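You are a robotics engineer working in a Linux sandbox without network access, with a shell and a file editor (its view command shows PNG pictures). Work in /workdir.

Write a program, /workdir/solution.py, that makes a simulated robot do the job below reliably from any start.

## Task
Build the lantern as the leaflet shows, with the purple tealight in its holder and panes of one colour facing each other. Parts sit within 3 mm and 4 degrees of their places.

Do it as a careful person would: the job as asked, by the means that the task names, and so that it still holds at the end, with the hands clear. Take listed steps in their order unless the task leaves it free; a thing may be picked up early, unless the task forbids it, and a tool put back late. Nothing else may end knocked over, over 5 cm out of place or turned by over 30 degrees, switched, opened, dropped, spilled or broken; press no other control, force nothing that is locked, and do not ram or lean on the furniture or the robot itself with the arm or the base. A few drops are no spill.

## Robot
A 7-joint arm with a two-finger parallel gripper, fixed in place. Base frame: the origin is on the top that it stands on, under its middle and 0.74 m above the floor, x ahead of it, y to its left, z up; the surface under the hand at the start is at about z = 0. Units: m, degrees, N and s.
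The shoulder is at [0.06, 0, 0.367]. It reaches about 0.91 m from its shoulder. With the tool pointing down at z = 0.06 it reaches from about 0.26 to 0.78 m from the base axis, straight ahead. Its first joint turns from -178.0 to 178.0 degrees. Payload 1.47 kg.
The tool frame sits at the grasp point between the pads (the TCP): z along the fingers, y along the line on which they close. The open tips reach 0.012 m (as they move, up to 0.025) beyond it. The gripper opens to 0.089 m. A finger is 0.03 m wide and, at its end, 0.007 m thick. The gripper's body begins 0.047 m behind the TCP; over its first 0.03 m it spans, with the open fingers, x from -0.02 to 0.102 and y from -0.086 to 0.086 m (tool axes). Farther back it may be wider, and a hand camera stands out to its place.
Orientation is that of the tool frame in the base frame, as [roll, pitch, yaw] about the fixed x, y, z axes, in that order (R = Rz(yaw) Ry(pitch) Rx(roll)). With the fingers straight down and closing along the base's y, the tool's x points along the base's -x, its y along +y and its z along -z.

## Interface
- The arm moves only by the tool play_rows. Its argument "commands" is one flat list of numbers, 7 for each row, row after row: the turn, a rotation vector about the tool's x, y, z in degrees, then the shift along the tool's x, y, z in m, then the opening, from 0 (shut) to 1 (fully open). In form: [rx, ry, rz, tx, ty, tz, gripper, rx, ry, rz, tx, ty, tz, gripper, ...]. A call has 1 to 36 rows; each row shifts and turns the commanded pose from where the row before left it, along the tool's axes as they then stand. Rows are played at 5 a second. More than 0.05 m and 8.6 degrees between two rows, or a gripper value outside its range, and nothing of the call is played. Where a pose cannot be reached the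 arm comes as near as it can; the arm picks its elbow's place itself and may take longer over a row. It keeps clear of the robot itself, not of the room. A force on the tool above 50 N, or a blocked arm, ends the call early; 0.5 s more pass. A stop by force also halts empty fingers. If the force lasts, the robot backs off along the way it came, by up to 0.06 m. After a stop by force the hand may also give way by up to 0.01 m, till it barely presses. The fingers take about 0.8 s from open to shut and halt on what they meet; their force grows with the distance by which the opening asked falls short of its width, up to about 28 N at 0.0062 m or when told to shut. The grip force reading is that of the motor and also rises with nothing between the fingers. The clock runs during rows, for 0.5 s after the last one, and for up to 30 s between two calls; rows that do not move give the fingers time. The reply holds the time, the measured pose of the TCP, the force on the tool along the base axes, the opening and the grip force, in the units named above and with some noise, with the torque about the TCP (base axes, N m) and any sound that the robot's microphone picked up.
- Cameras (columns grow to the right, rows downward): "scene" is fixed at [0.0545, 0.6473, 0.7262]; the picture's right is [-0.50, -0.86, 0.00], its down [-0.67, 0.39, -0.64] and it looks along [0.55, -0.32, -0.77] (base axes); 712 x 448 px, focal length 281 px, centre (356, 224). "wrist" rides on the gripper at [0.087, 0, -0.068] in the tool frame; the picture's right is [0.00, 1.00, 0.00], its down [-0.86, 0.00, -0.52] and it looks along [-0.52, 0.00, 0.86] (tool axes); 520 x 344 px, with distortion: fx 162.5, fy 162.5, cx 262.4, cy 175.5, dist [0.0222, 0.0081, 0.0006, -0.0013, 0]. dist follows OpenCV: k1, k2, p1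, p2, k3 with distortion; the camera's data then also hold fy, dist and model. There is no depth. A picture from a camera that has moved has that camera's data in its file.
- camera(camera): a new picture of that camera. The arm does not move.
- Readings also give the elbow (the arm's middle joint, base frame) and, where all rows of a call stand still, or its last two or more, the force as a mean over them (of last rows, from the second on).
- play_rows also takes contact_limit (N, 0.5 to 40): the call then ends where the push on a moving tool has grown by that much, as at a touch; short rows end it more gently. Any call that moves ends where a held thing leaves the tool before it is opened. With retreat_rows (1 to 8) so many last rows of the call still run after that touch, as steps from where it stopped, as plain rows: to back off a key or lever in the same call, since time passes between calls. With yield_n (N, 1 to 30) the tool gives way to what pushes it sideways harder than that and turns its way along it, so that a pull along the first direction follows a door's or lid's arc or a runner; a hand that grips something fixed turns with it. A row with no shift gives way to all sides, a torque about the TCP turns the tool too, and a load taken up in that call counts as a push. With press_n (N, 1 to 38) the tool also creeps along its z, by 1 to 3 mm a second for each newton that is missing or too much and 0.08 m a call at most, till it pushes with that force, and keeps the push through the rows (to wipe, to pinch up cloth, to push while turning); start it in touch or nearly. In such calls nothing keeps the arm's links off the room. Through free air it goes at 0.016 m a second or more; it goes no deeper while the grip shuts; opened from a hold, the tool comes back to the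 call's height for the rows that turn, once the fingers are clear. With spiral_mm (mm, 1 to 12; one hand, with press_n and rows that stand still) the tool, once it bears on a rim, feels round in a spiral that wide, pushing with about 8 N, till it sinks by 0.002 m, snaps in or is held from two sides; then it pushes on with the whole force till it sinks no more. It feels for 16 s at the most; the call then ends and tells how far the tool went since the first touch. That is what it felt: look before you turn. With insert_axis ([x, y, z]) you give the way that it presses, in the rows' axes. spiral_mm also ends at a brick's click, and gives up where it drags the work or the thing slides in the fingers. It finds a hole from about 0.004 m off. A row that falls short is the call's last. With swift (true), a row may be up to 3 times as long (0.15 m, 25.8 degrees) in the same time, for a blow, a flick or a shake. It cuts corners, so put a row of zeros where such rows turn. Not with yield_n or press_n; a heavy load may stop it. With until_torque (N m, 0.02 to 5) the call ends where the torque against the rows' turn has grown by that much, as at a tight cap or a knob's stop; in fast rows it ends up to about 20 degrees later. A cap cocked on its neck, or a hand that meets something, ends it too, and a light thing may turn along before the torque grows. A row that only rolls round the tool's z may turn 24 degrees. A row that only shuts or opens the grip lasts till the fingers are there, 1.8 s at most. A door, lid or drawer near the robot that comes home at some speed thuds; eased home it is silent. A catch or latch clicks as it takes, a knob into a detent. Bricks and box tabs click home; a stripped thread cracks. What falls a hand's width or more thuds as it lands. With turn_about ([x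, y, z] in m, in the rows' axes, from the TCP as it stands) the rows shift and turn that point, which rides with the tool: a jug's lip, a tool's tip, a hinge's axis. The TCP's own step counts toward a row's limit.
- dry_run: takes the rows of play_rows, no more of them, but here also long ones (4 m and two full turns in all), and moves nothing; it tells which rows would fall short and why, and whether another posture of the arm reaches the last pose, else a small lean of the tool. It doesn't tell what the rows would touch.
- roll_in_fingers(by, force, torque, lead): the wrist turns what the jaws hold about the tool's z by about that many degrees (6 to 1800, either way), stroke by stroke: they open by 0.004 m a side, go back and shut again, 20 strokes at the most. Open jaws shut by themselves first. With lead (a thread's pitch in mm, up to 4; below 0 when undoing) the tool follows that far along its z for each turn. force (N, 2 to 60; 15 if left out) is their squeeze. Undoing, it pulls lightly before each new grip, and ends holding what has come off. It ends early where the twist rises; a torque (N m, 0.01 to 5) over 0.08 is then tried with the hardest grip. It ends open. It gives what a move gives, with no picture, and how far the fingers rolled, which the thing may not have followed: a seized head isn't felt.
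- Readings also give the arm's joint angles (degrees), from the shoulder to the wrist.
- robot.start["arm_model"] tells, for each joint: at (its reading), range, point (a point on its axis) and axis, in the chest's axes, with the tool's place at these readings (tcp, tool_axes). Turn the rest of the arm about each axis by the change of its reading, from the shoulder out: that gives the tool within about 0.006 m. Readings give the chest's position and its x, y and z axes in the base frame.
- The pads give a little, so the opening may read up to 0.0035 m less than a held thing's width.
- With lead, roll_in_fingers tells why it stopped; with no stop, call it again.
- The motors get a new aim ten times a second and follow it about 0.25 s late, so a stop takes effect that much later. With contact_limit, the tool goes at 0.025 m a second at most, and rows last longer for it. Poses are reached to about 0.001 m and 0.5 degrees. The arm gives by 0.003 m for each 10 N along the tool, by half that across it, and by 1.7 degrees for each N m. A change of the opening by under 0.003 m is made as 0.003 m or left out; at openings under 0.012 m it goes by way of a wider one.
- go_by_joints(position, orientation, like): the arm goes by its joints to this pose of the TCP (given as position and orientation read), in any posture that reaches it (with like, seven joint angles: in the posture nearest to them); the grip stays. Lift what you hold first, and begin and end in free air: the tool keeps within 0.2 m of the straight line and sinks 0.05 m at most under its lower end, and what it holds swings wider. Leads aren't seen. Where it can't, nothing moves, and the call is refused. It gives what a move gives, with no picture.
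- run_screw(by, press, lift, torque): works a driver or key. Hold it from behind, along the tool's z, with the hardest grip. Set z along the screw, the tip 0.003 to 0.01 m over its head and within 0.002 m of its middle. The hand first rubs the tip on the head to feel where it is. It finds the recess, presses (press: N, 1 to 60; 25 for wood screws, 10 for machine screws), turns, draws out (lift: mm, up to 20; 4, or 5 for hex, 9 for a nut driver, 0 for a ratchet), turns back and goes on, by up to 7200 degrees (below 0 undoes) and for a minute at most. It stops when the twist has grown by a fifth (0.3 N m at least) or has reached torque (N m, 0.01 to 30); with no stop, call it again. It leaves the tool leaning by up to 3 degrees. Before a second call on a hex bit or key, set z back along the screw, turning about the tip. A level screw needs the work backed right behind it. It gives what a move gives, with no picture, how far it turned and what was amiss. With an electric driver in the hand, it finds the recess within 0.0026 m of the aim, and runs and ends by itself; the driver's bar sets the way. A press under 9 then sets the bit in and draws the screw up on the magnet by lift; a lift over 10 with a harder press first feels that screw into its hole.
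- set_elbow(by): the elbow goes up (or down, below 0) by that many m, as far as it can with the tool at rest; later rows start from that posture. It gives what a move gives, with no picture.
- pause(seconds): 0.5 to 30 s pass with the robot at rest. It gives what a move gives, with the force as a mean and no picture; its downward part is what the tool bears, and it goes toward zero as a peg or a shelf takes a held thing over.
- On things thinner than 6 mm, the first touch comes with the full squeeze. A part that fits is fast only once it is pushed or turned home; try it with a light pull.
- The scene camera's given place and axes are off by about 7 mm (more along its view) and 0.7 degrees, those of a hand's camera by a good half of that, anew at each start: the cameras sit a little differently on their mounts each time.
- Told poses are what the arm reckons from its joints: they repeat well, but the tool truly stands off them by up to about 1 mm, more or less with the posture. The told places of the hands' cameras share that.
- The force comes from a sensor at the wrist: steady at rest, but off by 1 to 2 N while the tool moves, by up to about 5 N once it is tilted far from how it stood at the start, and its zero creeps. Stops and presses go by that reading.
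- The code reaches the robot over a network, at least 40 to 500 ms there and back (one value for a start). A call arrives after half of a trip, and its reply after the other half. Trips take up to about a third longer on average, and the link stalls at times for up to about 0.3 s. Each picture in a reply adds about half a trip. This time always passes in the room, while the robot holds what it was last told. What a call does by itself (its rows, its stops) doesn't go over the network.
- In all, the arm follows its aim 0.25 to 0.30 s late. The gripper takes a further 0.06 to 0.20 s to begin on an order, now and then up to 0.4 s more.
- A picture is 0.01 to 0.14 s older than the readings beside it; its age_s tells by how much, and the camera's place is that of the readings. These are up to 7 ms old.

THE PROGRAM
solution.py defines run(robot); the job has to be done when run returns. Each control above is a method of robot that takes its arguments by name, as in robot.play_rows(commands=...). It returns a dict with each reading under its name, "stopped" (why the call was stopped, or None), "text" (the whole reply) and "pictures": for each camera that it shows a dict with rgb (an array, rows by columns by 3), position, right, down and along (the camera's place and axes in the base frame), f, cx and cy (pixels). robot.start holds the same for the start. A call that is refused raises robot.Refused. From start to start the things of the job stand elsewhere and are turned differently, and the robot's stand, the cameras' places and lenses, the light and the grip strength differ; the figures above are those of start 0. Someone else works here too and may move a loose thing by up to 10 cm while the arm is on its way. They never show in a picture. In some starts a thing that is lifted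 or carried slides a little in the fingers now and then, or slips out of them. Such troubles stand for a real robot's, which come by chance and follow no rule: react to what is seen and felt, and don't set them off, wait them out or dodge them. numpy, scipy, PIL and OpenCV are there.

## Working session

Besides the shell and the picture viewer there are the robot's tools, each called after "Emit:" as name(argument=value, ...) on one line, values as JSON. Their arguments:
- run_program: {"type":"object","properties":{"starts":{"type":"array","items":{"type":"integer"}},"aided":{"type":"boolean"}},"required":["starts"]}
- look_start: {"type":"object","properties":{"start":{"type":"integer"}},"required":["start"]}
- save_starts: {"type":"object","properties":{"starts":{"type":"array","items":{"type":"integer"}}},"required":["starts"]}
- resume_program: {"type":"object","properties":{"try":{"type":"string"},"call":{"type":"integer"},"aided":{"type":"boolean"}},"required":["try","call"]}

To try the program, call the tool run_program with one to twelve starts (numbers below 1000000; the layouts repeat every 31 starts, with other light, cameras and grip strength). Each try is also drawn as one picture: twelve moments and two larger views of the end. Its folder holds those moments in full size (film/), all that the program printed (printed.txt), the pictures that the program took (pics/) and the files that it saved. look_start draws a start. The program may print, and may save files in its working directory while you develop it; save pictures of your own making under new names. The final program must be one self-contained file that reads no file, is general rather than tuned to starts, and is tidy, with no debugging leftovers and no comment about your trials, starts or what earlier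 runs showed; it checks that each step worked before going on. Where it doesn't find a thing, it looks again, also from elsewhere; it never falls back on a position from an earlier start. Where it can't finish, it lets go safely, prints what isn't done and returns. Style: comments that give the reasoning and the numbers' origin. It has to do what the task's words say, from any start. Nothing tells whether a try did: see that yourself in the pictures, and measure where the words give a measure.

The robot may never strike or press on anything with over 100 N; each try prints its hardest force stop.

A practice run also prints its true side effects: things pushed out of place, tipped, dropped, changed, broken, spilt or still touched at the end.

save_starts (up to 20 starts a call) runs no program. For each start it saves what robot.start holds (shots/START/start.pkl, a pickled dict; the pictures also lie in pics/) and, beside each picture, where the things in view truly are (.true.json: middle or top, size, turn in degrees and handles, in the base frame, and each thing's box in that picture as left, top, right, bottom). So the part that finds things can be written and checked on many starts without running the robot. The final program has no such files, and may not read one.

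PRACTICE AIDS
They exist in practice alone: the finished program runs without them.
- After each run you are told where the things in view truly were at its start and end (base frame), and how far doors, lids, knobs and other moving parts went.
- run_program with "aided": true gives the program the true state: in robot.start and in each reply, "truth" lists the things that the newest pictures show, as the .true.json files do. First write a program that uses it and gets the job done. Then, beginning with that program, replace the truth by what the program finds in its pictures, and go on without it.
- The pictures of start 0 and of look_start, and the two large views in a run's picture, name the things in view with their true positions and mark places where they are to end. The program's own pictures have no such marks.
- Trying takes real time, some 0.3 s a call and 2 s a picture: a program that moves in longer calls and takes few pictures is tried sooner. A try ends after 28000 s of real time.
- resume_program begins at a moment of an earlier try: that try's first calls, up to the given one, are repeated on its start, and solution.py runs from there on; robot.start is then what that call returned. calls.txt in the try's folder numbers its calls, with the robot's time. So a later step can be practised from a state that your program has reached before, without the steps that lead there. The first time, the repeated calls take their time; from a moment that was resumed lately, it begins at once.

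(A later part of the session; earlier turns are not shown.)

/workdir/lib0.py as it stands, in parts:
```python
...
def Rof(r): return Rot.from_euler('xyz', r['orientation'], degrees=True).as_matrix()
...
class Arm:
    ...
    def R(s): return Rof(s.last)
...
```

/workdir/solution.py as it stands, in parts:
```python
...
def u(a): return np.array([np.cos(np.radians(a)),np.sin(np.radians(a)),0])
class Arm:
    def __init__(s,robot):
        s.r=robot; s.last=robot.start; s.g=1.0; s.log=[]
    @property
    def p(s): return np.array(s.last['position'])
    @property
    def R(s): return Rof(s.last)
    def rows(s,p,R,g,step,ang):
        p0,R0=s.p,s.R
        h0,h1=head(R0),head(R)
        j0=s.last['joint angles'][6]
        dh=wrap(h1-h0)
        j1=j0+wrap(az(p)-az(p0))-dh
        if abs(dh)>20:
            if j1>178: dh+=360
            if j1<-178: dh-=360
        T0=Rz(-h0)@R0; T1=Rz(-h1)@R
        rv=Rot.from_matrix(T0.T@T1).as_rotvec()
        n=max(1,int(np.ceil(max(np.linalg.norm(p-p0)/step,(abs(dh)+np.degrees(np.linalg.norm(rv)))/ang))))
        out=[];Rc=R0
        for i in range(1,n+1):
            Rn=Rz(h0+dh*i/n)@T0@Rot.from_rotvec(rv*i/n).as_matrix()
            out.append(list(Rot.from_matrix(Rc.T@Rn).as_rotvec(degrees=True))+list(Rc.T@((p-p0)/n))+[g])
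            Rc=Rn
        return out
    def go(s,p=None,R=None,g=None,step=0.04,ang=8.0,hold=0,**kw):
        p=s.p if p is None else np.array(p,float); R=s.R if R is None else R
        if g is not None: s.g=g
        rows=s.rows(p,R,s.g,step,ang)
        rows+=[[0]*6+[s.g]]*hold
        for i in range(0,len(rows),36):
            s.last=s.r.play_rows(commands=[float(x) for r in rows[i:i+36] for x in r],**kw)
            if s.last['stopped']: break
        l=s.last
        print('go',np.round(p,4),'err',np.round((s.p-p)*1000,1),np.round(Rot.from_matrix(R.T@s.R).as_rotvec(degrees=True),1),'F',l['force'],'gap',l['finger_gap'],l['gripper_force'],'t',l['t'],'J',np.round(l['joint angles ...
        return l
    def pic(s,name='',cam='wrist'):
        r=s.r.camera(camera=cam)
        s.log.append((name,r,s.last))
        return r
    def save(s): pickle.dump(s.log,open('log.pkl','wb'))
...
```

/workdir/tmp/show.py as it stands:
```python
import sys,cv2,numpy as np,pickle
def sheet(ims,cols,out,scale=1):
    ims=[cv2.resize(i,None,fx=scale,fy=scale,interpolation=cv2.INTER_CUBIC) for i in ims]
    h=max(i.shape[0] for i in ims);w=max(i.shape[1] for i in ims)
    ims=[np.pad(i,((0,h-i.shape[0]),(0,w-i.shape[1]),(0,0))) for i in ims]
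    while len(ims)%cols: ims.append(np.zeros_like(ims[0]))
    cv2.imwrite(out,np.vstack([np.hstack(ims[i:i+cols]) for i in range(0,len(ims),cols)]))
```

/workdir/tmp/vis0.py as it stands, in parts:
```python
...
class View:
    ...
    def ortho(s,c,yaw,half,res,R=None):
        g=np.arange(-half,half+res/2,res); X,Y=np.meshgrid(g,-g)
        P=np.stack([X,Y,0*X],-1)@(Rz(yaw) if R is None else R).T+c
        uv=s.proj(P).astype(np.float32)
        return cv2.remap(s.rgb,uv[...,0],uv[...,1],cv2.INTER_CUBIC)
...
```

Emit:
run_program(starts=[1], aided=true)

```text
start 1: the program ran to its end; ended at 21 s after 14 calls; force stops 0; side effects: none; picture: runs/006_start1/film.png
truly, at the start (base frame, m): lantern base middle [0.417, 0.108, 0.013], turned 149.0 degrees; corner post middle [0.754, 0.194, 0.076], turned 43.0 degrees; orange pane middle [0.339, -0.122, 0.062], turned -43.0 degrees; corner post middle [0.715, 0.158, 0.076], turned 133.0 degrees; green pane middle [0.265, -0.201, 0.062], turned -43.0 degrees; corner post middle [0.675, 0.121, 0.076], turned 43.0 degrees; orange pane middle [0.302, -0.162, 0.062], turned -43.0 degrees; corner post middle [0.635, 0.084, 0.076], turned 133.0 degrees; green pane middle [0.229, -0.241, 0.062], turned -43.0 degrees; candle holder middle [0.665, 0.22, 0.016], turned 122.0 degrees; purple tealight middle [0.614, 0.149, 0.017], turned -108.0 degrees; top frame middle [0.192, -0.098, 0.022], turned -133.0 degrees; chimney cap middle [0.636, 0.326, 0.032], turned -19.0 degrees; lantern leaflet middle [0.606, -0.216, 0.133], turned -135.0 degrees; pane board middle [0.23, -0.134, 0.014], turned -133.0 degrees; wax board middle [0.438, -0.34, 0.745], turned -135.0 degrees
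truly, at the end (base frame, m): lantern base middle [0.417, 0.108, 0.013], turned 149.0 degrees; corner post middle [0.754, 0.194, 0.076], turned 43.0 degrees; orange pane middle [0.339, -0.122, 0.062], turned -43.0 degrees; corner post middle [0.715, 0.158, 0.076], turned 133.0 degrees; green pane middle [0.265, -0.201, 0.062], turned -43.0 degrees; corner post middle [0.675, 0.121, 0.076], turned 43.0 degrees; orange pane middle [0.302, -0.162, 0.062], turned -43.0 degrees; corner post middle [0.635, 0.084, 0.076], turned 133.0 degrees; green pane middle [0.229, -0.241, 0.062], turned -43.0 degrees; candle holder middle [0.665, 0.22, 0.016], turned 122.0 degrees; purple tealight middle [0.614, 0.149, 0.017], turned -108.0 degrees; top frame middle [0.192, -0.098, 0.022], turned -133.0 degrees; chimney cap middle [0.636, 0.326, 0.032], turned -19.0 degrees
go [ 0.4365 -0.2743  0.35  ] err [ 0.1 -0.2  0.3] [ 0.  -0.1 -0. ] F [0.2, -0.4, -0.2] gap 0.0889 0.1 t 0.8 J [-39, -2, 3, 115, 0, 67, 144] None
go [0.4  0.1  0.35] err [0.4 0.5 0.6] [ 0.1  0.1 -0.2] F [0.0, -0.1, 0.2] gap 0.0889 0.1 t 8.3 J [17, -23, 0, 136, 0, 68, -74] None
go [0.2601 0.3486 0.42  ] err [-0.1  0.6 -0.7] [-0.2  0.1  0.1] F [0.2, -0.4, -0.1] gap 0.0889 0.0 t 11.6 J [16, -19, 37, 117, 12, 79, 15] None
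go [0.2601 0.3486 0.42  ] err [ 0.3  0.3 -0.2] [-0.1 -0.1  0.2] F [0.2, -0.6, 0.1] gap 0.0889 0.1 t 16.2 J [-1, -26, 50, 116, 20, 82, 98] None
go [0.2601 0.3486 0.42  ] err [0.5 0.  1. ] [-0.1 -0.1 -0. ] F [0.5, -0.2, 0.1] gap 0.026 0.0 t 18.6 J [-1, -26, 50, 116, 20, 82, 98] None
go [0.2601 0.3486 0.42  ] err [-0.2 -0.5 -0.2] [-0.1 -0.1 -0. ] F [0.1, -0.4, 0.3] gap 0.0 21.7 t 20.9 J [-1, -26, 50, 116, 20, 82, 98] None
```

```bash
cd /workdir; cat > tmp/h1.py <<'E'
import sys;sys.path.insert(0,'tmp');sys.path.insert(0,'.')
from vis0 import *
from lib0 import Rof
from show import sheet
L=pickle.load(open('runs/006_start1/log.pkl','rb'))
ims=[]
for i in (0,2,4):
    v=View(L[i][1]['pictures']['scene']);R=Rof(L[i][2]);p=np.array(L[i][2]['position'])
    ax=R[:,0] if i==0 else R[:,1]
    up=-R[:,2]
    im=v.ortho(p+up*0.1,0,0.15,0.0006,np.column_stack([ax,up,np.cross(ax,up)]))[:,:,::-1].copy()
    for k in range(-3,4):
        a=int(250+k*0.05/0.0006);cv2.line(im,(a,0),(a,500),(0,200,200));cv2.line(im,(0,a),(500,a),(0,200,200))
    ims.append(im)
for i in (3,5,7): ims.append(np.clip(255*(L[i][1]['pictures']['wrist']['rgb'][:,:,::-1]/255)**0.6,0,255).astype(np.uint8))
sheet(ims,3,'tmp/a.png')
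E
python3 tmp/h1.py
```

```text
(no output)
```

View /workdir/tmp/a.png

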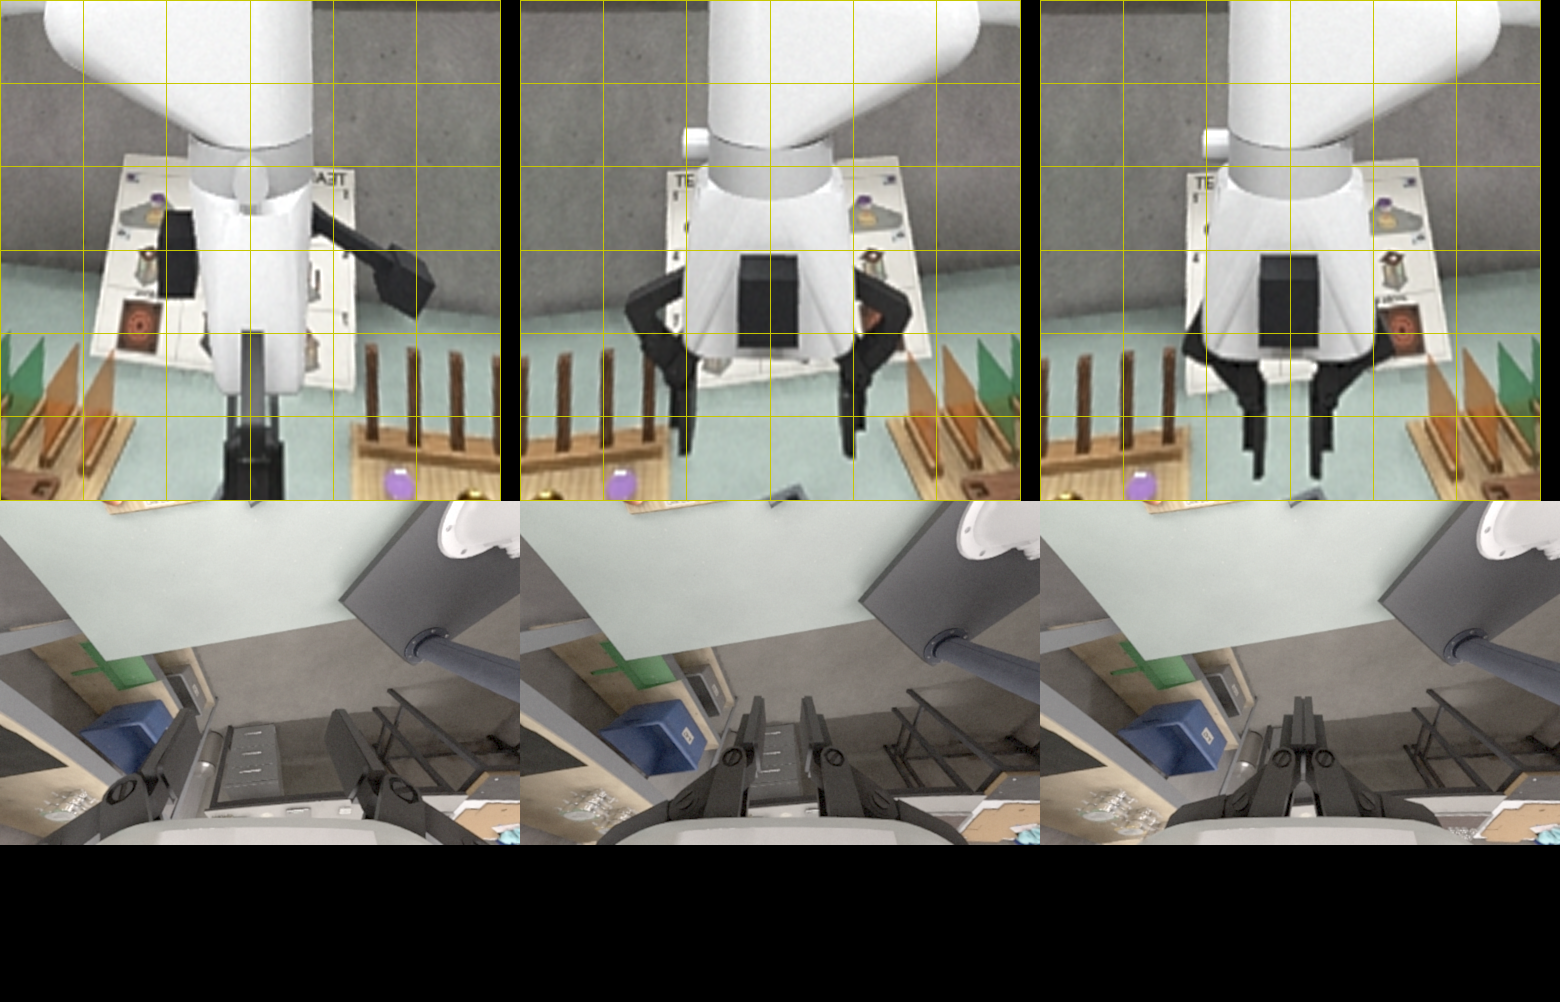

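```bash
mkdir -p /workdir/src; cd /workdir/src; cat > 10_geometry.py <<'E'
import itertools

import cv2
import numpy as np
from scipy import ndimage
from scipy.spatial.transform import Rotation

MM = 0.001


class Trouble(Exception):
    """A step did not work; the message says what was seen or felt."""


# --------------------------------------------------------------------------
# Poses (4 x 4 matrices, metres and degrees) and boxes
# --------------------------------------------------------------------------

def shift(x=0.0, y=0.0, z=0.0):
    T = np.eye(4)
    T[:3, 3] = x, y, z
    return T


def turn(x=0.0, y=0.0, z=0.0):
    """The turn given by a rotation vector in degrees."""
    T = np.eye(4)
    T[:3, :3] = cv2.Rodrigues(np.radians(np.array([x, y, z], float)))[0]
    return T


def nudge(v):
    """A shift v[:3] and a turn v[3:] as one pose."""
    return shift(*v[:3]) @ turn(*v[3:6])


def inverse(T):
    return np.linalg.inv(T)


def apply(T, points):
    return np.asarray(points) @ T[:3, :3].T + T[:3, 3]


def rotvec(T):
    return Rotation.from_matrix(T[:3, :3]).as_rotvec(degrees=True)


def wrap(angle, period=360.0):
    return (angle + period / 2) % period - period / 2


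def unit(angle):
    return np.array([np.cos(np.radians(angle)), np.sin(np.radians(angle)), 0.0])


def bearing(v):
    return np.degrees(np.arctan2(v[1], v[0]))


def lean(T):
    """The angle between a pose's z axis and the vertical."""
    return np.degrees(np.arccos(np.clip(T[2, 2], -1, 1)))


def distance(A, B):
    return np.linalg.norm(A[:3, 3] - B[:3, 3])


def between(A, B, share):
    """The pose that lies this share of the way from A to B."""
    step = shift(*(share * (B - A)[:3, 3]))
    return step @ A @ turn(*(share * rotvec(inverse(A) @ B)))


def hand_down(heading, pitch=0.0):
    """Fingers down with the camera toward `heading`; pitch swings them toward the camera."""
    return turn(z=heading) @ turn(x=180) @ turn(y=pitch)


def box(x, y, z):
    """A box from its spans, as the matrix that maps the cube [-1, 1] onto it."""
    spans = np.array([x, y, z], float)
    return shift(*spans.mean(1)) @ np.diag([*np.ptp(spans, axis=1) / 2, 1.0])


def disc(radius, z):
    """Four boxes that together make the octagon round a disc."""
    side = radius * np.tan(np.pi / 8)
    return [turn(z=a) @ box((-radius, radius), (-side, side), z) for a in (0, 45, 90, 135)]


def clearance(boxes_a, boxes_b):
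    """The least gap between two sets of boxes (separating axes; below 0 they overlap)."""
    A, B = np.asarray(boxes_a).reshape(-1, 4, 4), np.asarray(boxes_b).reshape(-1, 4, 4)
    apart = B[None, :, :3, 3] - A[:, None, :3, 3]
    reach = np.abs(A[:, None, :3, :3]).sum(3) + np.abs(B[None, :, :3, :3]).sum(3)
    i, j = np.nonzero((np.abs(apart) - reach).max(2) < 0.03)
    if len(i) == 0:
        return 0.03
    a, b = A[i, :3, :3].transpose(0, 2, 1), B[j, :3, :3].transpose(0, 2, 1)
    axes = np.concatenate([a, b, np.cross(a[:, :, None], b[:, None]).reshape(-1, 9, 3)], 1)
    axes = axes / (np.linalg.norm(axes, axis=2, keepdims=True) + 1e-15)
    width = np.abs(axes @ np.concatenate([a, b], 1).transpose(0, 2, 1)).sum(2)
    gaps = np.abs(axes @ apart[i, j][:, :, None])[..., 0] - width
    return min(0.03, np.where(width > 1e-6, gaps, -1).max(1).min())


def hidden(eye, points, boxes):
    """Which of the points lie behind one of the boxes, seen from `eye`."""
    if len(boxes) == 0:
        return np.zeros(len(points), bool)
    M = np.linalg.inv(np.asarray(boxes))
    start = (M[:, :3, :3] @ eye + M[:, :3, 3])[:, None]
    ray = (points - eye) @ M[:, :3, :3].transpose(0, 2, 1) + 1e-12
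    t0, t1 = (-1 - start) / ray, (1 - start) / ray
    enter, leave = np.minimum(t0, t1).max(2), np.maximum(t0, t1).min(2)
    return ((enter < leave) & (enter > 0) & (enter < 0.985)).any(0)


E
cat > 20_arm.py <<'E'
# --------------------------------------------------------------------------
# The robot
# --------------------------------------------------------------------------

FULL_GAP = 0.089

# The plate that carries the arm and the scene camera's pole, measured in the scene pictures.
PEDESTAL = [box((-0.145, 0.14), (-0.142, 0.22), (0.062, 0.102)),
            box((-0.01, 0.13), (-0.07, 0.07), (0.1, 0.45)),
            box((-0.15, -0.07), (0.12, 0.2), (0.1, 0.9))]


def fingertip(gap):
    """How far the tips reach beyond the TCP: they swing on 55 mm links, from 12 to 25 mm."""
    sideways = 0.0355 - (FULL_GAP - gap) / 2
    return np.sqrt(0.055 ** 2 - sideways ** 2) - 0.030


def hand_boxes(gap):
    """The hand's outline in the tool frame, from its data sheet and from side views of it."""
    tip, inner = fingertip(gap), gap / 2
    knuckle = 0.088 - 0.4 * (FULL_GAP - gap)
    finger = [box((-0.0155, 0.0155), (inner, inner + 0.007), (tip - 0.015, tip)),
              box((-0.017, 0.017), (inner, inner + 0.015), (tip - 0.05, tip - 0.015)),
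              box((-0.018, 0.018), (inner, knuckle), (-0.095, tip - 0.046))]
    return np.array(finger + [turn(z=180) @ b for b in finger] + [
        box((-0.024, 0.024), (-0.053, 0.053), (-0.08, -0.047)),      # body, front
        box((-0.034, 0.034), (-0.053, 0.053), (-0.13, -0.08)),       # body, back
        box((-0.04, 0.04), (-0.055, 0.055), (-0.3, -0.13)),          # flange and wrist
        box((-0.056, -0.03), (-0.017, 0.017), (-0.135, -0.078)),     # block behind the body
        box((0.03, 0.108), (-0.025, 0.025), (-0.135, -0.052))])      # camera and its strut


class Kinematics:
    """Joint angles for a tool pose, so that a move is known to be possible before it starts."""

    def __init__(self, start):
        model = start["arm_model"]
        self.at = np.array(model["at"])
        self.points = np.array(model["point"]) + start["chest position"]
        self.axes = np.array(model["axis"])
        self.limits = np.array(model["range"])
        self.tool = shift(*(np.array(model["tcp"]) + start["chest position"]))
        self.tool[:3, :3] = Rotation.from_matrix(np.transpose(model["tool_axes"])).as_matrix()
        self.shoulder = self.points[0]
        # The elbow is straight at 23 degrees; near that the arm follows its rows badly.
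        self.limits[3, 0] = 42.0

    def azimuth(self, point):
        return bearing(np.asarray(point) - self.shoulder)

    def forward(self, joints):
        """The tool's pose and its Jacobian (per radian)."""
        turns = Rotation.from_rotvec(self.axes * np.radians(joints - self.at)[:, None]).as_matrix()
        R, p, points, axes = np.eye(3), np.zeros(3), [], []
        for point, axis, step in zip(self.points, self.axes, turns):
            points.append(R @ point + p)
            axes.append(R @ axis)
            R = R @ step
            p = points[-1] - R @ point
        T = shift(*p)
        T[:3, :3] = R
        T = T @ self.tool
        return T, np.vstack([np.cross(axes, T[:3, 3] - np.array(points)).T, np.transpose(axes)])

    def solve(self, T, seed=None):
        """Joint angles with the elbow up that keep 4 degrees from their limits, or None."""
        if seed is None:
            azimuth = self.azimuth(T[:3, 3] - 0.25 * T[:3, 2])
            seed = [azimuth, 10, 0, 115, 0, 55, wrap(azimuth - bearing(T[:3, 1]) - 90)]
        joints = np.array(seed, float)
        upright = np.array([0, 0, 1, 0, 1, 0, 0])     # joints 3 and 5 swing the elbow sideways
        for n in range(40):
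            now, J = self.forward(joints)
            error = np.r_[T[:3, 3] - now[:3, 3], 0.3 * np.radians(rotvec(T @ now.T * _NO_SHIFT))]
            if np.linalg.norm(error) < 3e-4 and (n > 5 or seed is not None):
                break
            J[3:] *= 0.3
            pseudo = J.T @ np.linalg.inv(J @ J.T + 1e-4 * np.eye(6))
            wish = -0.5 * upright * np.radians(joints) * (n < 8)
            step = np.degrees(pseudo @ (error - J @ wish) + wish)
            joints += step * min(1.0, 25 / (np.abs(step).max() + 1e-9))
        else:
            return None
        joints[6] = wrap(joints[6])
        inside = (joints > self.limits[:, 0] + 4).all() and (joints < self.limits[:, 1] - 4).all()
        return joints if inside and abs(joints[2]) < 70 and abs(joints[4]) < 100 else None


E
python3 - <<'E'
s=open('20_arm.py').read()
s=s.replace("""            error = np.r_[T[:3, 3] - now[:3, 3], 0.3 * np.radians(rotvec(T @ now.T * _NO_SHIFT))]
            if np.linalg.norm(error) < 3e-4 and (n > 5 or seed is not None):
""","""            twist = cv2.Rodrigues(T[:3, :3] @ now[:3, :3].T)[0][:, 0]
            error = np.r_[T[:3, 3] - now[:3, 3], 0.3 * twist]
            if np.linalg.norm(error) < 3e-4:
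""")
open('20_arm.py','w').write(s)
E
cd ..; cat src/10_geometry.py src/20_arm.py > tmp/core.py; cat > tmp/k2.py <<'E'
import sys;sys.path.insert(0,'tmp')
from core import *
import pickle,time
np.set_printoptions(precision=0,suppress=True,linewidth=150)
K=Kinematics(pickle.load(open('shots/0/start.pkl','rb')))
t=time.time();n=0
def show(p,hs,pitches):
    global n
    print(p)
    for h in hs:
        o=''
        for pi in pitches:
            j=K.solve(shift(*p)@hand_down(h,pi));n+=1
            o+=f' {pi}:'+(str(j) if j is not None else '-')
        print('  ',h,o)
show((0.786,0.238,0.13),(47,227,137,-43),(-25,-15,15,25))
show((0.3,-0.05,0.13),(0,90,160),(-25,0,25))
show((0.42,0.1,0.13),(-45,),(20,))
show((0.225,-0.131,0.04),(47,227),(0,))
show((0.27,0.02,0.04),(90,-90),(0,))
print((time.time()-t)/n)
E
python3 tmp/k2.py
```

```text
(0.786, 0.238, 0.13)
   47  -25:- -15:- 15:[ 14.  68.   5.  47.   4.  52. -34.] 25:[ 10.  61.  10.  65.   9.  34. -41.]
   227  -25:[ 10.  61.  10.  66.   9.  34. 139.] -15:[ 14.  68.   5.  47.   4.  52. 146.] 15:- 25:-
   137  -25:- -15:- 15:- 25:-
   -43  -25:- -15:- 15:- 25:-
(0.3, -0.05, 0.13)
   0  -25:[ -9.   1.  -0. 153.  -5.  51.  -5.] 0:[-12. -17.   0. 174.   0.  23. -12.] 25:-
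   90  -25:[-10. -13.  13. 171. -46.  31. -46.] 0:[ -12.  -17.    0.  174.    0.   23. -102.] 25:[ -24.   -8.   -2.  164.   35.   41. -147.]
   160  -25:- 0:- 25:-
(0.42, 0.1, 0.13)
   -45  20:[ 25.   5.  -6. 152. -52.  22. 112.]
(0.225, -0.131, 0.04)
   47  0:[-38.  14.   0. 177.   0. -11. -85.]
   227  0:[-38.  14.   0. 177.  -0. -11.  95.]
(0.27, 0.02, 0.04)
   90  0:[  5.  14.   0. 177.   0. -11. -85.]
   -90  0:[  5.  14.   0. 177.  -0. -11.  95.]
0.0021578232447306317
```

```bash
cd /workdir; python3 - <<'E'
s=open('src/20_arm.py').read()
s=s.replace("""        # The elbow is straight at 23 degrees; near that the arm follows its rows badly.
        self.limits[3, 0] = 42.0
""","""        self.limits += 6.0, -6.0
        # The elbow is straight at 23 degrees, where the arm follows its rows badly; it has to
        # fold almost to its stop for things beside the pedestal.
        self.limits[3] = 44.0, self.limits[3, 1] + 4.0
""")
s=s.replace("""(joints > self.limits[:, 0] + 4).all() and (joints < self.limits[:, 1] - 4).all()""","""(joints > self.limits[:, 0]).all() and (joints < self.limits[:, 1]).all()""")
s=s.replace("that keep 4 degrees from their limits","that keep clear of their limits")
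s+='''class Arm:
    """Moves to absolute poses, by way of the robot's relative rows."""

    def __init__(self, robot):
        self.robot = robot
        self.kinematics = Kinematics(robot.start)
        self.reading = robot.start
        self.aim = self.pose
        self.opening = 1.0

    @property
    def pose(self):
        T = shift(*self.reading["position"])
        T[:3, :3] = Rotation.from_euler("xyz", self.reading["orientation"], degrees=True).as_matrix()
        return T

    @property
    def gap(self):
        return self.reading["finger_gap"]

    @property
    def joints(self):
        return np.array(self.reading["joint angles"])

    def follow(self, poses, **options):
        """Plays one row for each pose. Returns why the robot stopped, or None."""
        rows = []
        for before, after in zip([self.aim] + poses, poses):
            step = inverse(before) @ after
            rows.append([*rotvec(step), *step[:3, 3], self.opening])
        for first in range(0, len(rows), 36):
            commands = [float(v) for row in rows[first:first + 36] for v in row]
            self.reading = self.robot.play_rows(commands=commands, **options)
            self.aim = poses[min(first + 36, len(rows)) - 1]
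            stopped = self.reading["stopped"]
            if not stopped and "out of reach" in self.reading["text"]:
                stopped = "out of reach"
            if stopped:
                self.aim = self.pose
                return stopped
        return None

    def line(self, T, step=0.02, **options):
        """Moves straight to T in rows of at most `step` and 6 degrees."""
        angle = np.linalg.norm(rotvec(inverse(self.aim) @ T))
        count = int(max(distance(self.aim, T) / step, angle / 6)) + 1
        return self.follow([between(self.aim, T, (i + 1) / count) for i in range(count)], **options)

    def settle(self, T, point=(0, 0, 0), tolerance=0.2 * MM):
        """Nudges the tool until the readings put it, and `point` of its frame, at T."""
        points = np.array([(0, 0, 0), point], float)
        for _ in range(5):
            error = np.linalg.norm(apply(self.pose, points) - apply(T, points), axis=1)
            if error[1] < tolerance and error[0] < 3 * tolerance:
                break
            self.aim = self.pose
            self.line(T, step=0.004)

    def grip(self, gap):
        self.opening = float(np.clip(gap / FULL_GAP, 0, 1))
        return self.follow([self.aim] * 2)


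'''
open('src/20_arm.py','w').write(s)
E
cat > tmp/ex3.py <<'E'
def run(robot):
    a=Arm(robot)
    def rep(tag,T):
        e=inverse(T)@a.pose
        print(tag,np.round(e[:3,3]*1000,1),np.round(rotvec(e),2),'foot',np.round((apply(e,[0,0,0.12])-[0,0,0.12])*1000,2),a.reading['force'],a.gap,a.reading['t'],a.reading['stopped'])
    T=shift(0.42,0.1,0.3)@hand_down(15)
    a.line(shift(0,0,0.03)@a.pose)
    a.line(shift(0.42,-0.1,0.3)@hand_down(-90),0.04)
    a.line(T,0.04);rep('far',T)
    for k in range(2): a.follow([T]);rep('hold',T)
    for T in (shift(0.42,0.1,0.2)@hand_down(15),shift(0.32,0.05,0.15)@hand_down(70),shift(0.45,0.1,0.15)@hand_down(-40,20)):
        a.line(T);rep('line',T)
        a.follow([T]);rep('hold',T)
        for k in range(4):
            a.aim=a.pose;a.line(T);rep(' fix',T)
        for k in range(3):
            T=shift(0,0,-0.008)@T;a.line(T,0.002);rep(' down',T)
        for k in range(3):
            T=shift(0.0003,0,0)@T;a.line(T,0.002);rep(' side',T)
    a.grip(0.03);rep('grip',T)
    a.grip(0.0);rep('grip',T)
    a.grip(0.015);rep('grip',T)
    print(a.reading['text'])
E
cat src/10_geometry.py src/20_arm.py tmp/ex3.py > solution.py
```

```text
(no output)
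```

Emit:
run_program(starts=[1], aided=true)

```text
start 1: the program ran to its end; ended at 62 s after 44 calls; force stops 0; side effects: none; picture: runs/007_start1/film.png
truly, at the start (base frame, m): lantern base middle [0.417, 0.108, 0.013], turned 149.0 degrees; corner post middle [0.754, 0.194, 0.076], turned 43.0 degrees; orange pane middle [0.339, -0.122, 0.062], turned -43.0 degrees; corner post middle [0.715, 0.158, 0.076], turned 133.0 degrees; green pane middle [0.265, -0.201, 0.062], turned -43.0 degrees; corner post middle [0.675, 0.121, 0.076], turned 43.0 degrees; orange pane middle [0.302, -0.162, 0.062], turned -43.0 degrees; corner post middle [0.635, 0.084, 0.076], turned 133.0 degrees; green pane middle [0.229, -0.241, 0.062], turned -43.0 degrees; candle holder middle [0.665, 0.22, 0.016], turned 122.0 degrees; purple tealight middle [0.614, 0.149, 0.017], turned -108.0 degrees; top frame middle [0.192, -0.098, 0.022], turned -133.0 degrees; chimney cap middle [0.636, 0.326, 0.032], turned -19.0 degrees; lantern leaflet middle [0.606, -0.216, 0.133], turned -135.0 degrees; pane board middle [0.23, -0.134, 0.014], turned -133.0 degrees; wax board middle [0.438, -0.34, 0.745], turned -135.0 degrees
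truly, at the end (base frame, m): lantern base middle [0.417, 0.108, 0.013], turned 149.0 degrees; corner post middle [0.754, 0.194, 0.076], turned 43.0 degrees; orange pane middle [0.339, -0.122, 0.062], turned -43.0 degrees; corner post middle [0.715, 0.158, 0.076], turned 133.0 degrees; green pane middle [0.265, -0.201, 0.062], turned -43.0 degrees; corner post middle [0.675, 0.121, 0.076], turned 43.0 degrees; orange pane middle [0.302, -0.162, 0.062], turned -43.0 degrees; corner post middle [0.635, 0.084, 0.076], turned 133.0 degrees; green pane middle [0.229, -0.241, 0.062], turned -43.0 degrees; candle holder middle [0.665, 0.22, 0.016], turned 122.0 degrees; purple tealight middle [0.614, 0.149, 0.017], turned -108.0 degrees; top frame middle [0.192, -0.098, 0.022], turned -133.0 degrees; chimney cap middle [0.636, 0.326, 0.032], turned -19.0 degrees; post board middle [0.632, 0.207, 0.013], turned -137.0 degrees; pane board middle [0.23, -0.134, 0.014], turned -133.0 degrees; lantern leaflet middle [0.606, -0.216, 0.133], turned -135.0 degrees
.79  0.22 -0.4 ] [0.1, -0.3, 0.1] 0.0889 34.0 None
 down [ 0.7  0.5 -0.2] [ 0.   0.1 -0.1] foot [ 0.92  0.49 -0.2 ] [0.5, -0.3, 0.0] 0.0889 35.7 None
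 down [ 0.8  0.4 -0.9] [ 0.   0.1 -0.1] foot [ 0.98  0.36 -0.9 ] [0.4, 0.1, 0.4] 0.0889 37.4 None
 side [ 0.7  0.2 -1. ] [ 0.   0.1 -0.1] foot [ 0.91  0.17 -1.  ] [0.3, 0.2, 0.3] 0.0889 38.2 None
 side [ 0.6 -0.1 -1. ] [ 0.   0.1 -0.1] foot [ 0.81 -0.11 -1.  ] [0.3, 0.1, 0.3] 0.0889 39.2 None
 side [ 0.5  1.1 -1.4] [ 0.   0.1 -0. ] foot [ 0.71  1.09 -1.4 ] [0.2, -0.2, 0.0] 0.0889 40.0 None
line [ 1.1 -0.6 -0.7] [ 0.33 -0.1  -0.09] foot [ 0.91 -1.27 -0.66] [-0.1, -0.1, 0.0] 0.0889 44.6 None
hold [ 1.  -0.4 -0.9] [ 0.33 -0.2  -0.09] foot [ 0.55 -1.07 -0.93] [0.0, -0.2, -0.1] 0.0889 45.5 None
 fix [-0.6 -0.3 -0.1] [-0.03  0.    0.09] foot [-0.61 -0.2  -0.12] [-0.4, -0.4, -0.2] 0.0889 46.5 None
 fix [0.5 0.3 0.3] [-0.03  0.    0.09] foot [0.54 0.34 0.3 ] [-0.1, -0.3, -0.1] 0.0889 47.4 None
 fix [-0.4 -0.2  0.1] [-0.03  0.    0.09] foot [-0.38 -0.17  0.07] [0.1, -0.3, 0.2] 0.0889 48.2 None
 fix [0.6 0.1 0.6] [-0.03  0.    0.09] foot [0.59 0.21 0.64] [0.0, -0.4, 0.5] 0.0889 49.1 None
 down [0.7 0.2 0.1] [-0.03  0.    0.09] foot [0.68 0.27 0.14] [-0.3, -0.2, 0.1] 0.0889 50.8 None
 down [ 0.8  0.6 -0. ] [-0.03  0.    0.09] foot [ 0.79  0.63 -0.03] [0.0, 0.0, 0.0] 0.0889 52.5 None
 down [ 0.8 -0.2  0.1] [0.07 0.   0.09] foot [ 0.75 -0.36  0.06] [0.0, -0.1, -0.1] 0.0889 54.2 None
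 side [ 0.5  0.  -0.1] [-0.03  0.    0.09] foot [ 0.5   0.11 -0.14] [0.1, -0.1, -0.1] 0.0889 55.2 None
 side [ 0.3  0.2 -0.2] [-0.03  0.    0.09] foot [ 0.28  0.3  -0.22] [-0.1, -0.1, -0.2] 0.0889 56.0 None
 side [ 1.3 -0.2  0.2] [-0.07  0.    0.19] foot [ 1.32 -0.03  0.16] [0.1, 0.0, -0.2] 0.0889 56.9 None
grip [ 0.9 -0.4  0.2] [-0.03  0.    0.09] foot [ 0.94 -0.34  0.23] [0.0, 0.0, -0.2] 0.0299 58.6 None
grip [ 0.9 -0.4  0.2] [-0.03  0.    0.09] foot [ 0.94 -0.34  0.23] [0.1, 0.0, -0.1] 0.0 60.1 None
grip [ 1.  -0.5  0.3] [-0.03  0.    0.09] foot [ 1.01 -0.41  0.26] [0.0, 0.0, -0.2] 0.0148 61.4 None
t: 61.4
position: [0.452, 0.0997, 0.1261]
orientation: [180.0, -20.0, -40.1]
force: [0.0, 0.0, -0.2]
mean force: [0.0, -0.01, -0.19]
wrist_torque: [0.0, -0.01, 0.01]
finger_gap: 0.0148
gripper_force: 0.1
joint angles: [-14.8, 11.1, 30.6, 145.9, -61.8, 25.0, 111.9]
elbow: [0.164, 0.0, 0.6459]
joints allow a turn about the tool's z of: [60.0, -290.0]
chest position: [0.0, 0.0, 0.3668]
chest axes: [[1.0, 0.0, 0.0], [0.0, 1.0, 0.0], [0.0, 0.0, 1.0]]
```

```bash
cd /workdir; head -30 $(ls -d runs/* | tail -1)/printed.txt
```

```text
far [ 0.7 -0.2 -0.6] [0.1 0.  0.2] foot [ 0.68 -0.44 -0.6 ] [-0.2, -0.3, -0.4] 0.0889 9.2 None
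hold [ 0.5 -0.1 -0.6] [0.1 0.  0.3] foot [ 0.54 -0.27 -0.6 ] [-0.1, -0.3, -0.2] 0.0889 10.1 None
hold [ 0.5 -0.1 -0.5] [0.1 0.  0.3] foot [ 0.54 -0.27 -0.5 ] [-0.1, -0.3, -0.2] 0.0889 11.0 None
line [ 0.5  0.  -0.9] [ 0.1 -0.1  0.3] foot [ 0.3  -0.18 -0.9 ] [-0.1, -0.2, 0.2] 0.0889 12.7 None
hold [ 0.4  0.1 -0.7] [0.1 0.  0.3] foot [ 0.39 -0.11 -0.7 ] [0.0, -0.2, 0.2] 0.0889 13.6 None
 fix [0.4 0.  0.6] [ 0.1 -0.1 -0.2] foot [ 0.2 -0.2  0.6] [0.1, 0.1, -0.3] 0.0889 14.5 None
 fix [-0.3  0.3 -0.7] [ 0.1 -0.  -0.2] foot [-0.3   0.13 -0.7 ] [0.3, -0.4, 0.0] 0.0889 15.4 None
 fix [ 0.4 -0.2  0.3] [-0.3  0.1  0.3] foot [0.57 0.42 0.3 ] [0.7, 0.0, -0.6] 0.0889 16.4 None
 fix [ 0.1 -0.2 -0.5] [ 0.1 -0.1 -0.2] foot [-0.16 -0.4  -0.5 ] [0.2, 0.0, 0.1] 0.0889 17.3 None
 down [-0.7 -0.1  0.1] [ 0.1 -0.1 -0.2] foot [-0.91 -0.29  0.1 ] [0.3, 0.0, 0.1] 0.0889 19.0 None
 down [-0.8 -0.1  0.1] [ 0.1 -0.1 -0.2] foot [-1.01 -0.32  0.1 ] [0.6, -0.1, -0.1] 0.0889 20.7 None
 down [-0.5  0.2  0.1] [ 0.1 -0.1 -0.2] foot [-0.67 -0.02  0.1 ] [0.2, -0.3, 0.1] 0.0889 22.4 None
 side [-0.8  0.1 -0.1] [ 0.1 -0.1 -0.2] foot [-0.96 -0.1  -0.1 ] [0.2, -0.3, 0.1] 0.0889 23.3 None
 side [-1.   0.  -0.1] [ 0.1 -0.1 -0.2] foot [-1.25 -0.18 -0.1 ] [0.2, -0.3, 0.2] 0.0889 24.2 None
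 side [-0.1 -0.7 -0.4] [ 0.1 -0.1 -0.2] foot [-0.34 -0.87 -0.4 ] [0.3, -0.1, -0.1] 0.0889 25.1 None
line [-0.3 -0.5  0.5] [0.  0.2 0. ] foot [ 0.12 -0.53  0.5 ] [0.3, -0.4, -0.2] 0.0889 27.8 None
hold [ 0.  -0.5  0.3] [ 0.   0.1 -0.1] foot [ 0.23 -0.54  0.3 ] [0.3, -0.2, 0.0] 0.0889 28.7 None
 fix [-0.7  0.4 -0.9] [0.  0.2 0. ] foot [-0.3   0.37 -0.9 ] [0.2, -0.2, -0.1] 0.0889 29.6 None
 fix [-0.  -0.4  0.5] [ 0.3 -0.3  0. ] foot [-0.67 -1.04  0.5 ] [0.1, -0.2, 0.0] 0.0889 30.5 None
 fix [-0.1 -0.5  0.5] [-0.4 -0.2 -0. ] foot [-0.5   0.33  0.5 ] [0.3, 0.1, 0.3] 0.0889 31.4 None
 fix [ 1.   0.5 -0.7] [ 0.   0.1 -0.1] foot [ 1.23  0.48 -0.7 ] [0.1, -0.9, 0.1] 0.0889 32.3 None
 down [ 0.6  0.4 -0.4] [ 0.1  0.1 -0.1] foot [ 0.79  0.22 -0.4 ] [0.1, -0.3, 0.1] 0.0889 34.0 None
 down [ 0.7  0.5 -0.2] [ 0.   0.1 -0.1] foot [ 0.92  0.49 -0.2 ] [0.5, -0.3, 0.0] 0.0889 35.7 None
 down [ 0.8  0.4 -0.9] [ 0.   0.1 -0.1] foot [ 0.98  0.36 -0.9 ] [0.4, 0.1, 0.4] 0.0889 37.4 None
 side [ 0.7  0.2 -1. ] [ 0.   0.1 -0.1] foot [ 0.91  0.17 -1.  ] [0.3, 0.2, 0.3] 0.0889 38.2 None
 side [ 0.6 -0.1 -1. ] [ 0.   0.1 -0.1] foot [ 0.81 -0.11 -1.  ] [0.3, 0.1, 0.3] 0.0889 39.2 None
 side [ 0.5  1.1 -1.4] [ 0.   0.1 -0. ] foot [ 0.71  1.09 -1.4 ] [0.2, -0.2, 0.0] 0.0889 40.0 None
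line [ 1.1 -0.6 -0.7] [ 0.33 -0.1  -0.09] foot [ 0.91 -1.27 -0.66] [-0.1, -0.1, 0.0] 0.0889 44.6 None
hold [ 1.  -0.4 -0.9] [ 0.33 -0.2  -0.09] foot [ 0.55 -1.07 -0.93] [0.0, -0.2, -0.1] 0.0889 45.5 None
 fix [-0.6 -0.3 -0.1] [-0.03  0.    0.09] foot [-0.61 -0.2  -0.12] [-0.4, -0.4, -0.2] 0.0889 46.5 None
```

```bash
cd /workdir; python3 - <<'E'
s=open('src/20_arm.py').read()
a=s.index("    def settle("); b=s.index("    def grip(")
s=s[:a]+'''    def settle(self, T, point=(0, 0, 0), tolerance=0.35 * MM):
        """Nudges the tool until the readings put `point` of its frame over its place at T.

        The joints stick and then jump by about 0.5 mm, so only half of the error is taken out
        at a time.
        """
        for _ in range(8):
            error = apply(self.pose, point) - apply(T, point)
            if np.linalg.norm(error[:2]) < tolerance and abs(error[2]) < 2 * tolerance:
                break
            self.aim = between(T, self.pose, 0.5)
            self.line(T, step=0.004)

'''+s[b:]
open('src/20_arm.py','w').write(s)
E
cat > src/30_view.py <<'E'
# --------------------------------------------------------------------------
# Pictures, and fitting a part's edges to them
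# --------------------------------------------------------------------------

def camera_pose(picture):
    T = shift(*picture["position"])
    axes = np.column_stack([picture["right"], picture["down"], picture["along"]])
    T[:3, :3] = Rotation.from_matrix(axes).as_matrix()
    return T


class View:
    """A picture, where it was taken from, and the boxes of the hand that stood in it."""

    def __init__(self, picture, tool, gap, mount_error):
        self.rgb = picture["rgb"].astype(np.float32)
        self.told = camera_pose(picture)
        self.tool = tool
        self.hand = tool @ hand_boxes(gap)[:-1]
        self.mount_error = mount_error      # shared by all views of one camera
        self.focal = np.array([picture["f"], picture.get("fy", picture["f"])])
        self.centre = np.array([picture["cx"], picture["cy"]])
        self.distortion = np.array(picture.get("dist", np.zeros(5)), float)

    @property
    def pose(self):
        return self.told @ nudge(self.mount_error)

    @property
    def eye(self):
        return self.pose[:3, 3]

    def project(self, points):
        T = self.pose
        local = (np.asarray(points) - T[:3, 3]) @ T[:3, :3]
        depth = np.maximum(local[..., 2], 1e-3)
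        x, y = local[..., 0] / depth, local[..., 1] / depth
        k1, k2, p1, p2, k3 = self.distortion
        r = np.minimum(x * x + y * y, 6.0)      # beyond the corners the lens model folds back
        radial = 1 + r * (k1 + r * (k2 + r * k3))
        bent = np.stack([x * radial + 2 * p1 * x * y + p2 * (r + 2 * x * x),
                         y * radial + 2 * p2 * x * y + p1 * (r + 2 * y * y)], -1)
        return bent * self.focal + self.centre

    def sees(self, points, boxes=()):
        """Which points are in the picture and behind neither the hand nor the boxes."""
        pixels = self.project(points)
        inside = ((pixels > 4) & (pixels < np.array(self.rgb.shape[1::-1]) - 5)).all(1)
        return inside & ~hidden(self.eye, points, [*self.hand, *boxes])


E
cat > tmp/rec.py <<'E'


class Recorder:
    def __init__(s, robot):
        s._r = robot; s.start = robot.start; s.Refused = robot.Refused; s.log = [("start", {}, robot.start)]
    def __getattr__(s, name):
        def call(**kw):
            try: r = getattr(s._r, name)(**kw)
            except s.Refused as e:
                s.log.append((name, kw, str(e))); raise
            s.log.append((name, kw, r)); return r
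        return call
    def save(s):
        import pickle
        pickle.dump(s.log, open("log.pkl", "wb"))
E
cat > tmp/col.py <<'E'
def route(arm,B,height):
    K=arm.kinematics;A=arm.aim
    goal=K.solve(B)
    up=shift(z=max(0,height-A[2,3]))@A; over=shift(z=max(0,height-B[2,3]))@B
    a0,a1=K.azimuth(up[:3,3]),K.azimuth(over[:3,3])
    r0,r1=[np.linalg.norm((T[:3,3]-K.shoulder)[:2]) for T in (up,over)]
    h0,h1=bearing(A[:3,1])+90,bearing(B[:3,1])+90
    want=(a1-a0)-(goal[6]-arm.joints[6]); dh=want+wrap(h1-h0-want)
    t0,t1=turn(z=-h0)@up,turn(z=-h1)@over
    n=int(max(np.hypot(r1-r0,np.radians(a1-a0)*max(r0,r1))/0.035,abs(over[2,3]-up[2,3])/0.03,(abs(dh)+np.linalg.norm(rotvec(inverse(t0)@t1)))/7.5))+1
    def ln(P,Q): 
        m=int(distance(P,Q)/0.03)+1
        return [between(P,Q,(i+1)/m) for i in range(m)] if distance(P,Q)>1e-6 else []
    out=ln(A,up)
    for s in np.linspace(0,1,n+1)[1:]:
        T=turn(z=h0+s*dh)@between(t0,t1,s)
        T[:3,3]=K.shoulder+(r0+s*(r1-r0))*unit(a0+s*(a1-a0)); T[2,3]=up[2,3]+s*(over[2,3]-up[2,3])
        out.append(T)
    return out+ln(over,B)+[B]
def work(robot):
    arm=Arm(robot);K=arm.kinematics;tags=[];truth={}
    def pic(tag):
        r=robot.camera(camera='wrist');tags.append((tag,len(robot.log)-1))
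        for t in r['truth']:
            if 'size' in t: truth[(t['name'],tuple(np.round(t['centre'],2)))]=t
    def go(T,h):
        s=arm.follow(route(arm,T,h))
        if s or distance(arm.pose,T)>0.003: print('!!',s,distance(arm.pose,T),arm.joints)
    arm.line(shift(z=0.36-arm.aim[2,3])@arm.aim)
    for az in ((-60,0,60) if arm.pose[1,3]<0 else (60,0,-60)):
        T=shift(*(K.shoulder*[1,1,0]+0.45*unit(az)+[0,0,0.36]))@hand_down(az,20)
        go(T,0.36)
        if abs(arm.joints[2])>20:
            arm.reading=robot.go_by_joints(position=T[:3,3].tolist(),orientation=Rotation.from_matrix(T[:3,:3]).as_euler('xyz',degrees=True).tolist(),like=K.solve(T).tolist());arm.aim=T
        pic('survey')
    th=lambda n:[t for k,t in truth.items() if k[0].endswith(n)]
    obs=list(PEDESTAL)
    for t in truth.values():
        P=shift(*t['centre'])@turn(z=t['yaw']);s=np.array(t['size'])/2
        if t['name']=='lantern leaflet':
            obs.append(P@shift(0,-0.0965,-0.133)@turn(x=-28)@box((-.21,.21),(-.005,.03),(0,.30)))
        elif t['centre'][2]<0.3: obs.append(P@box(*[(-v,v) for v in s]))
    def hover(p,h,z):
        az=K.azimuth(p)
        for dz in (0,0.03,0.06):
          for tilt in (0,10,-10,20,-20,30,40):
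            for dh in (0,20,-20,40,-40):
                R=turn(*(-tilt*unit(az+90)))@hand_down(h+dh)
                T=shift(*p)@R@shift(z=-(z+dz-p[2]))
                if K.solve(T) is not None and clearance(T@hand_boxes(FULL_GAP),obs)>0.015: return T
    def visit(tag,p,hs,z):
        for h in hs:
            T=hover(np.array(p),h,z)
            if T is None: print('no hover',tag,h);continue
            for ht in (0.2,0.25,0.3,0.34):
                r=route(arm,T,ht)
                if all(clearance(P@hand_boxes(FULL_GAP),obs)>0.012 for P in r): break
            go(T,ht);pic(tag)
    b=th('base')[0]['centre'];az=K.azimuth(b)
    visit('base',b,[az-135,az-45,az+45,az+135],0.11);visit('base',b,[az],0.2)
    for n in ('holder','tealight','cap'):
        p=th(n)[0]['centre'];az=K.azimuth(p);visit(n,p,[az-120,az,az+120],0.18)
    ps=sorted(th('post'),key=lambda t:np.linalg.norm(np.subtract(t['centre'],b)))
    for t in (ps[0],ps[-1]):
        p=t['centre'][:2]+[0.12];az=K.azimuth(p);visit('post',p,[az-120,az,az+120],0.18)
    ps=sorted(th('pane'),key=lambda t:np.linalg.norm(np.subtract(t['centre'],b)))
    for t in (ps[0],ps[-1]):
        p=t['centre'][:2]+[0.1];az=K.azimuth(p);visit('pane',p,[az-120,az,az+120],0.17)
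    p=th('frame')[0]['centre'];az=K.azimuth(p);visit('frame',p,[az-90,az,az+90],0.17)
    go(shift(z=0.1)@arm.aim,0.2)
    robot.log.append(('tags',tags,list(truth.values())))
def run(robot):
    r=Recorder(robot)
    try: work(r)
    finally: r.save()
E
cat src/10_geometry.py src/20_arm.py src/30_view.py tmp/rec.py tmp/col.py > solution.py; python3 -c "import solution"
```

```text
(no output)
```

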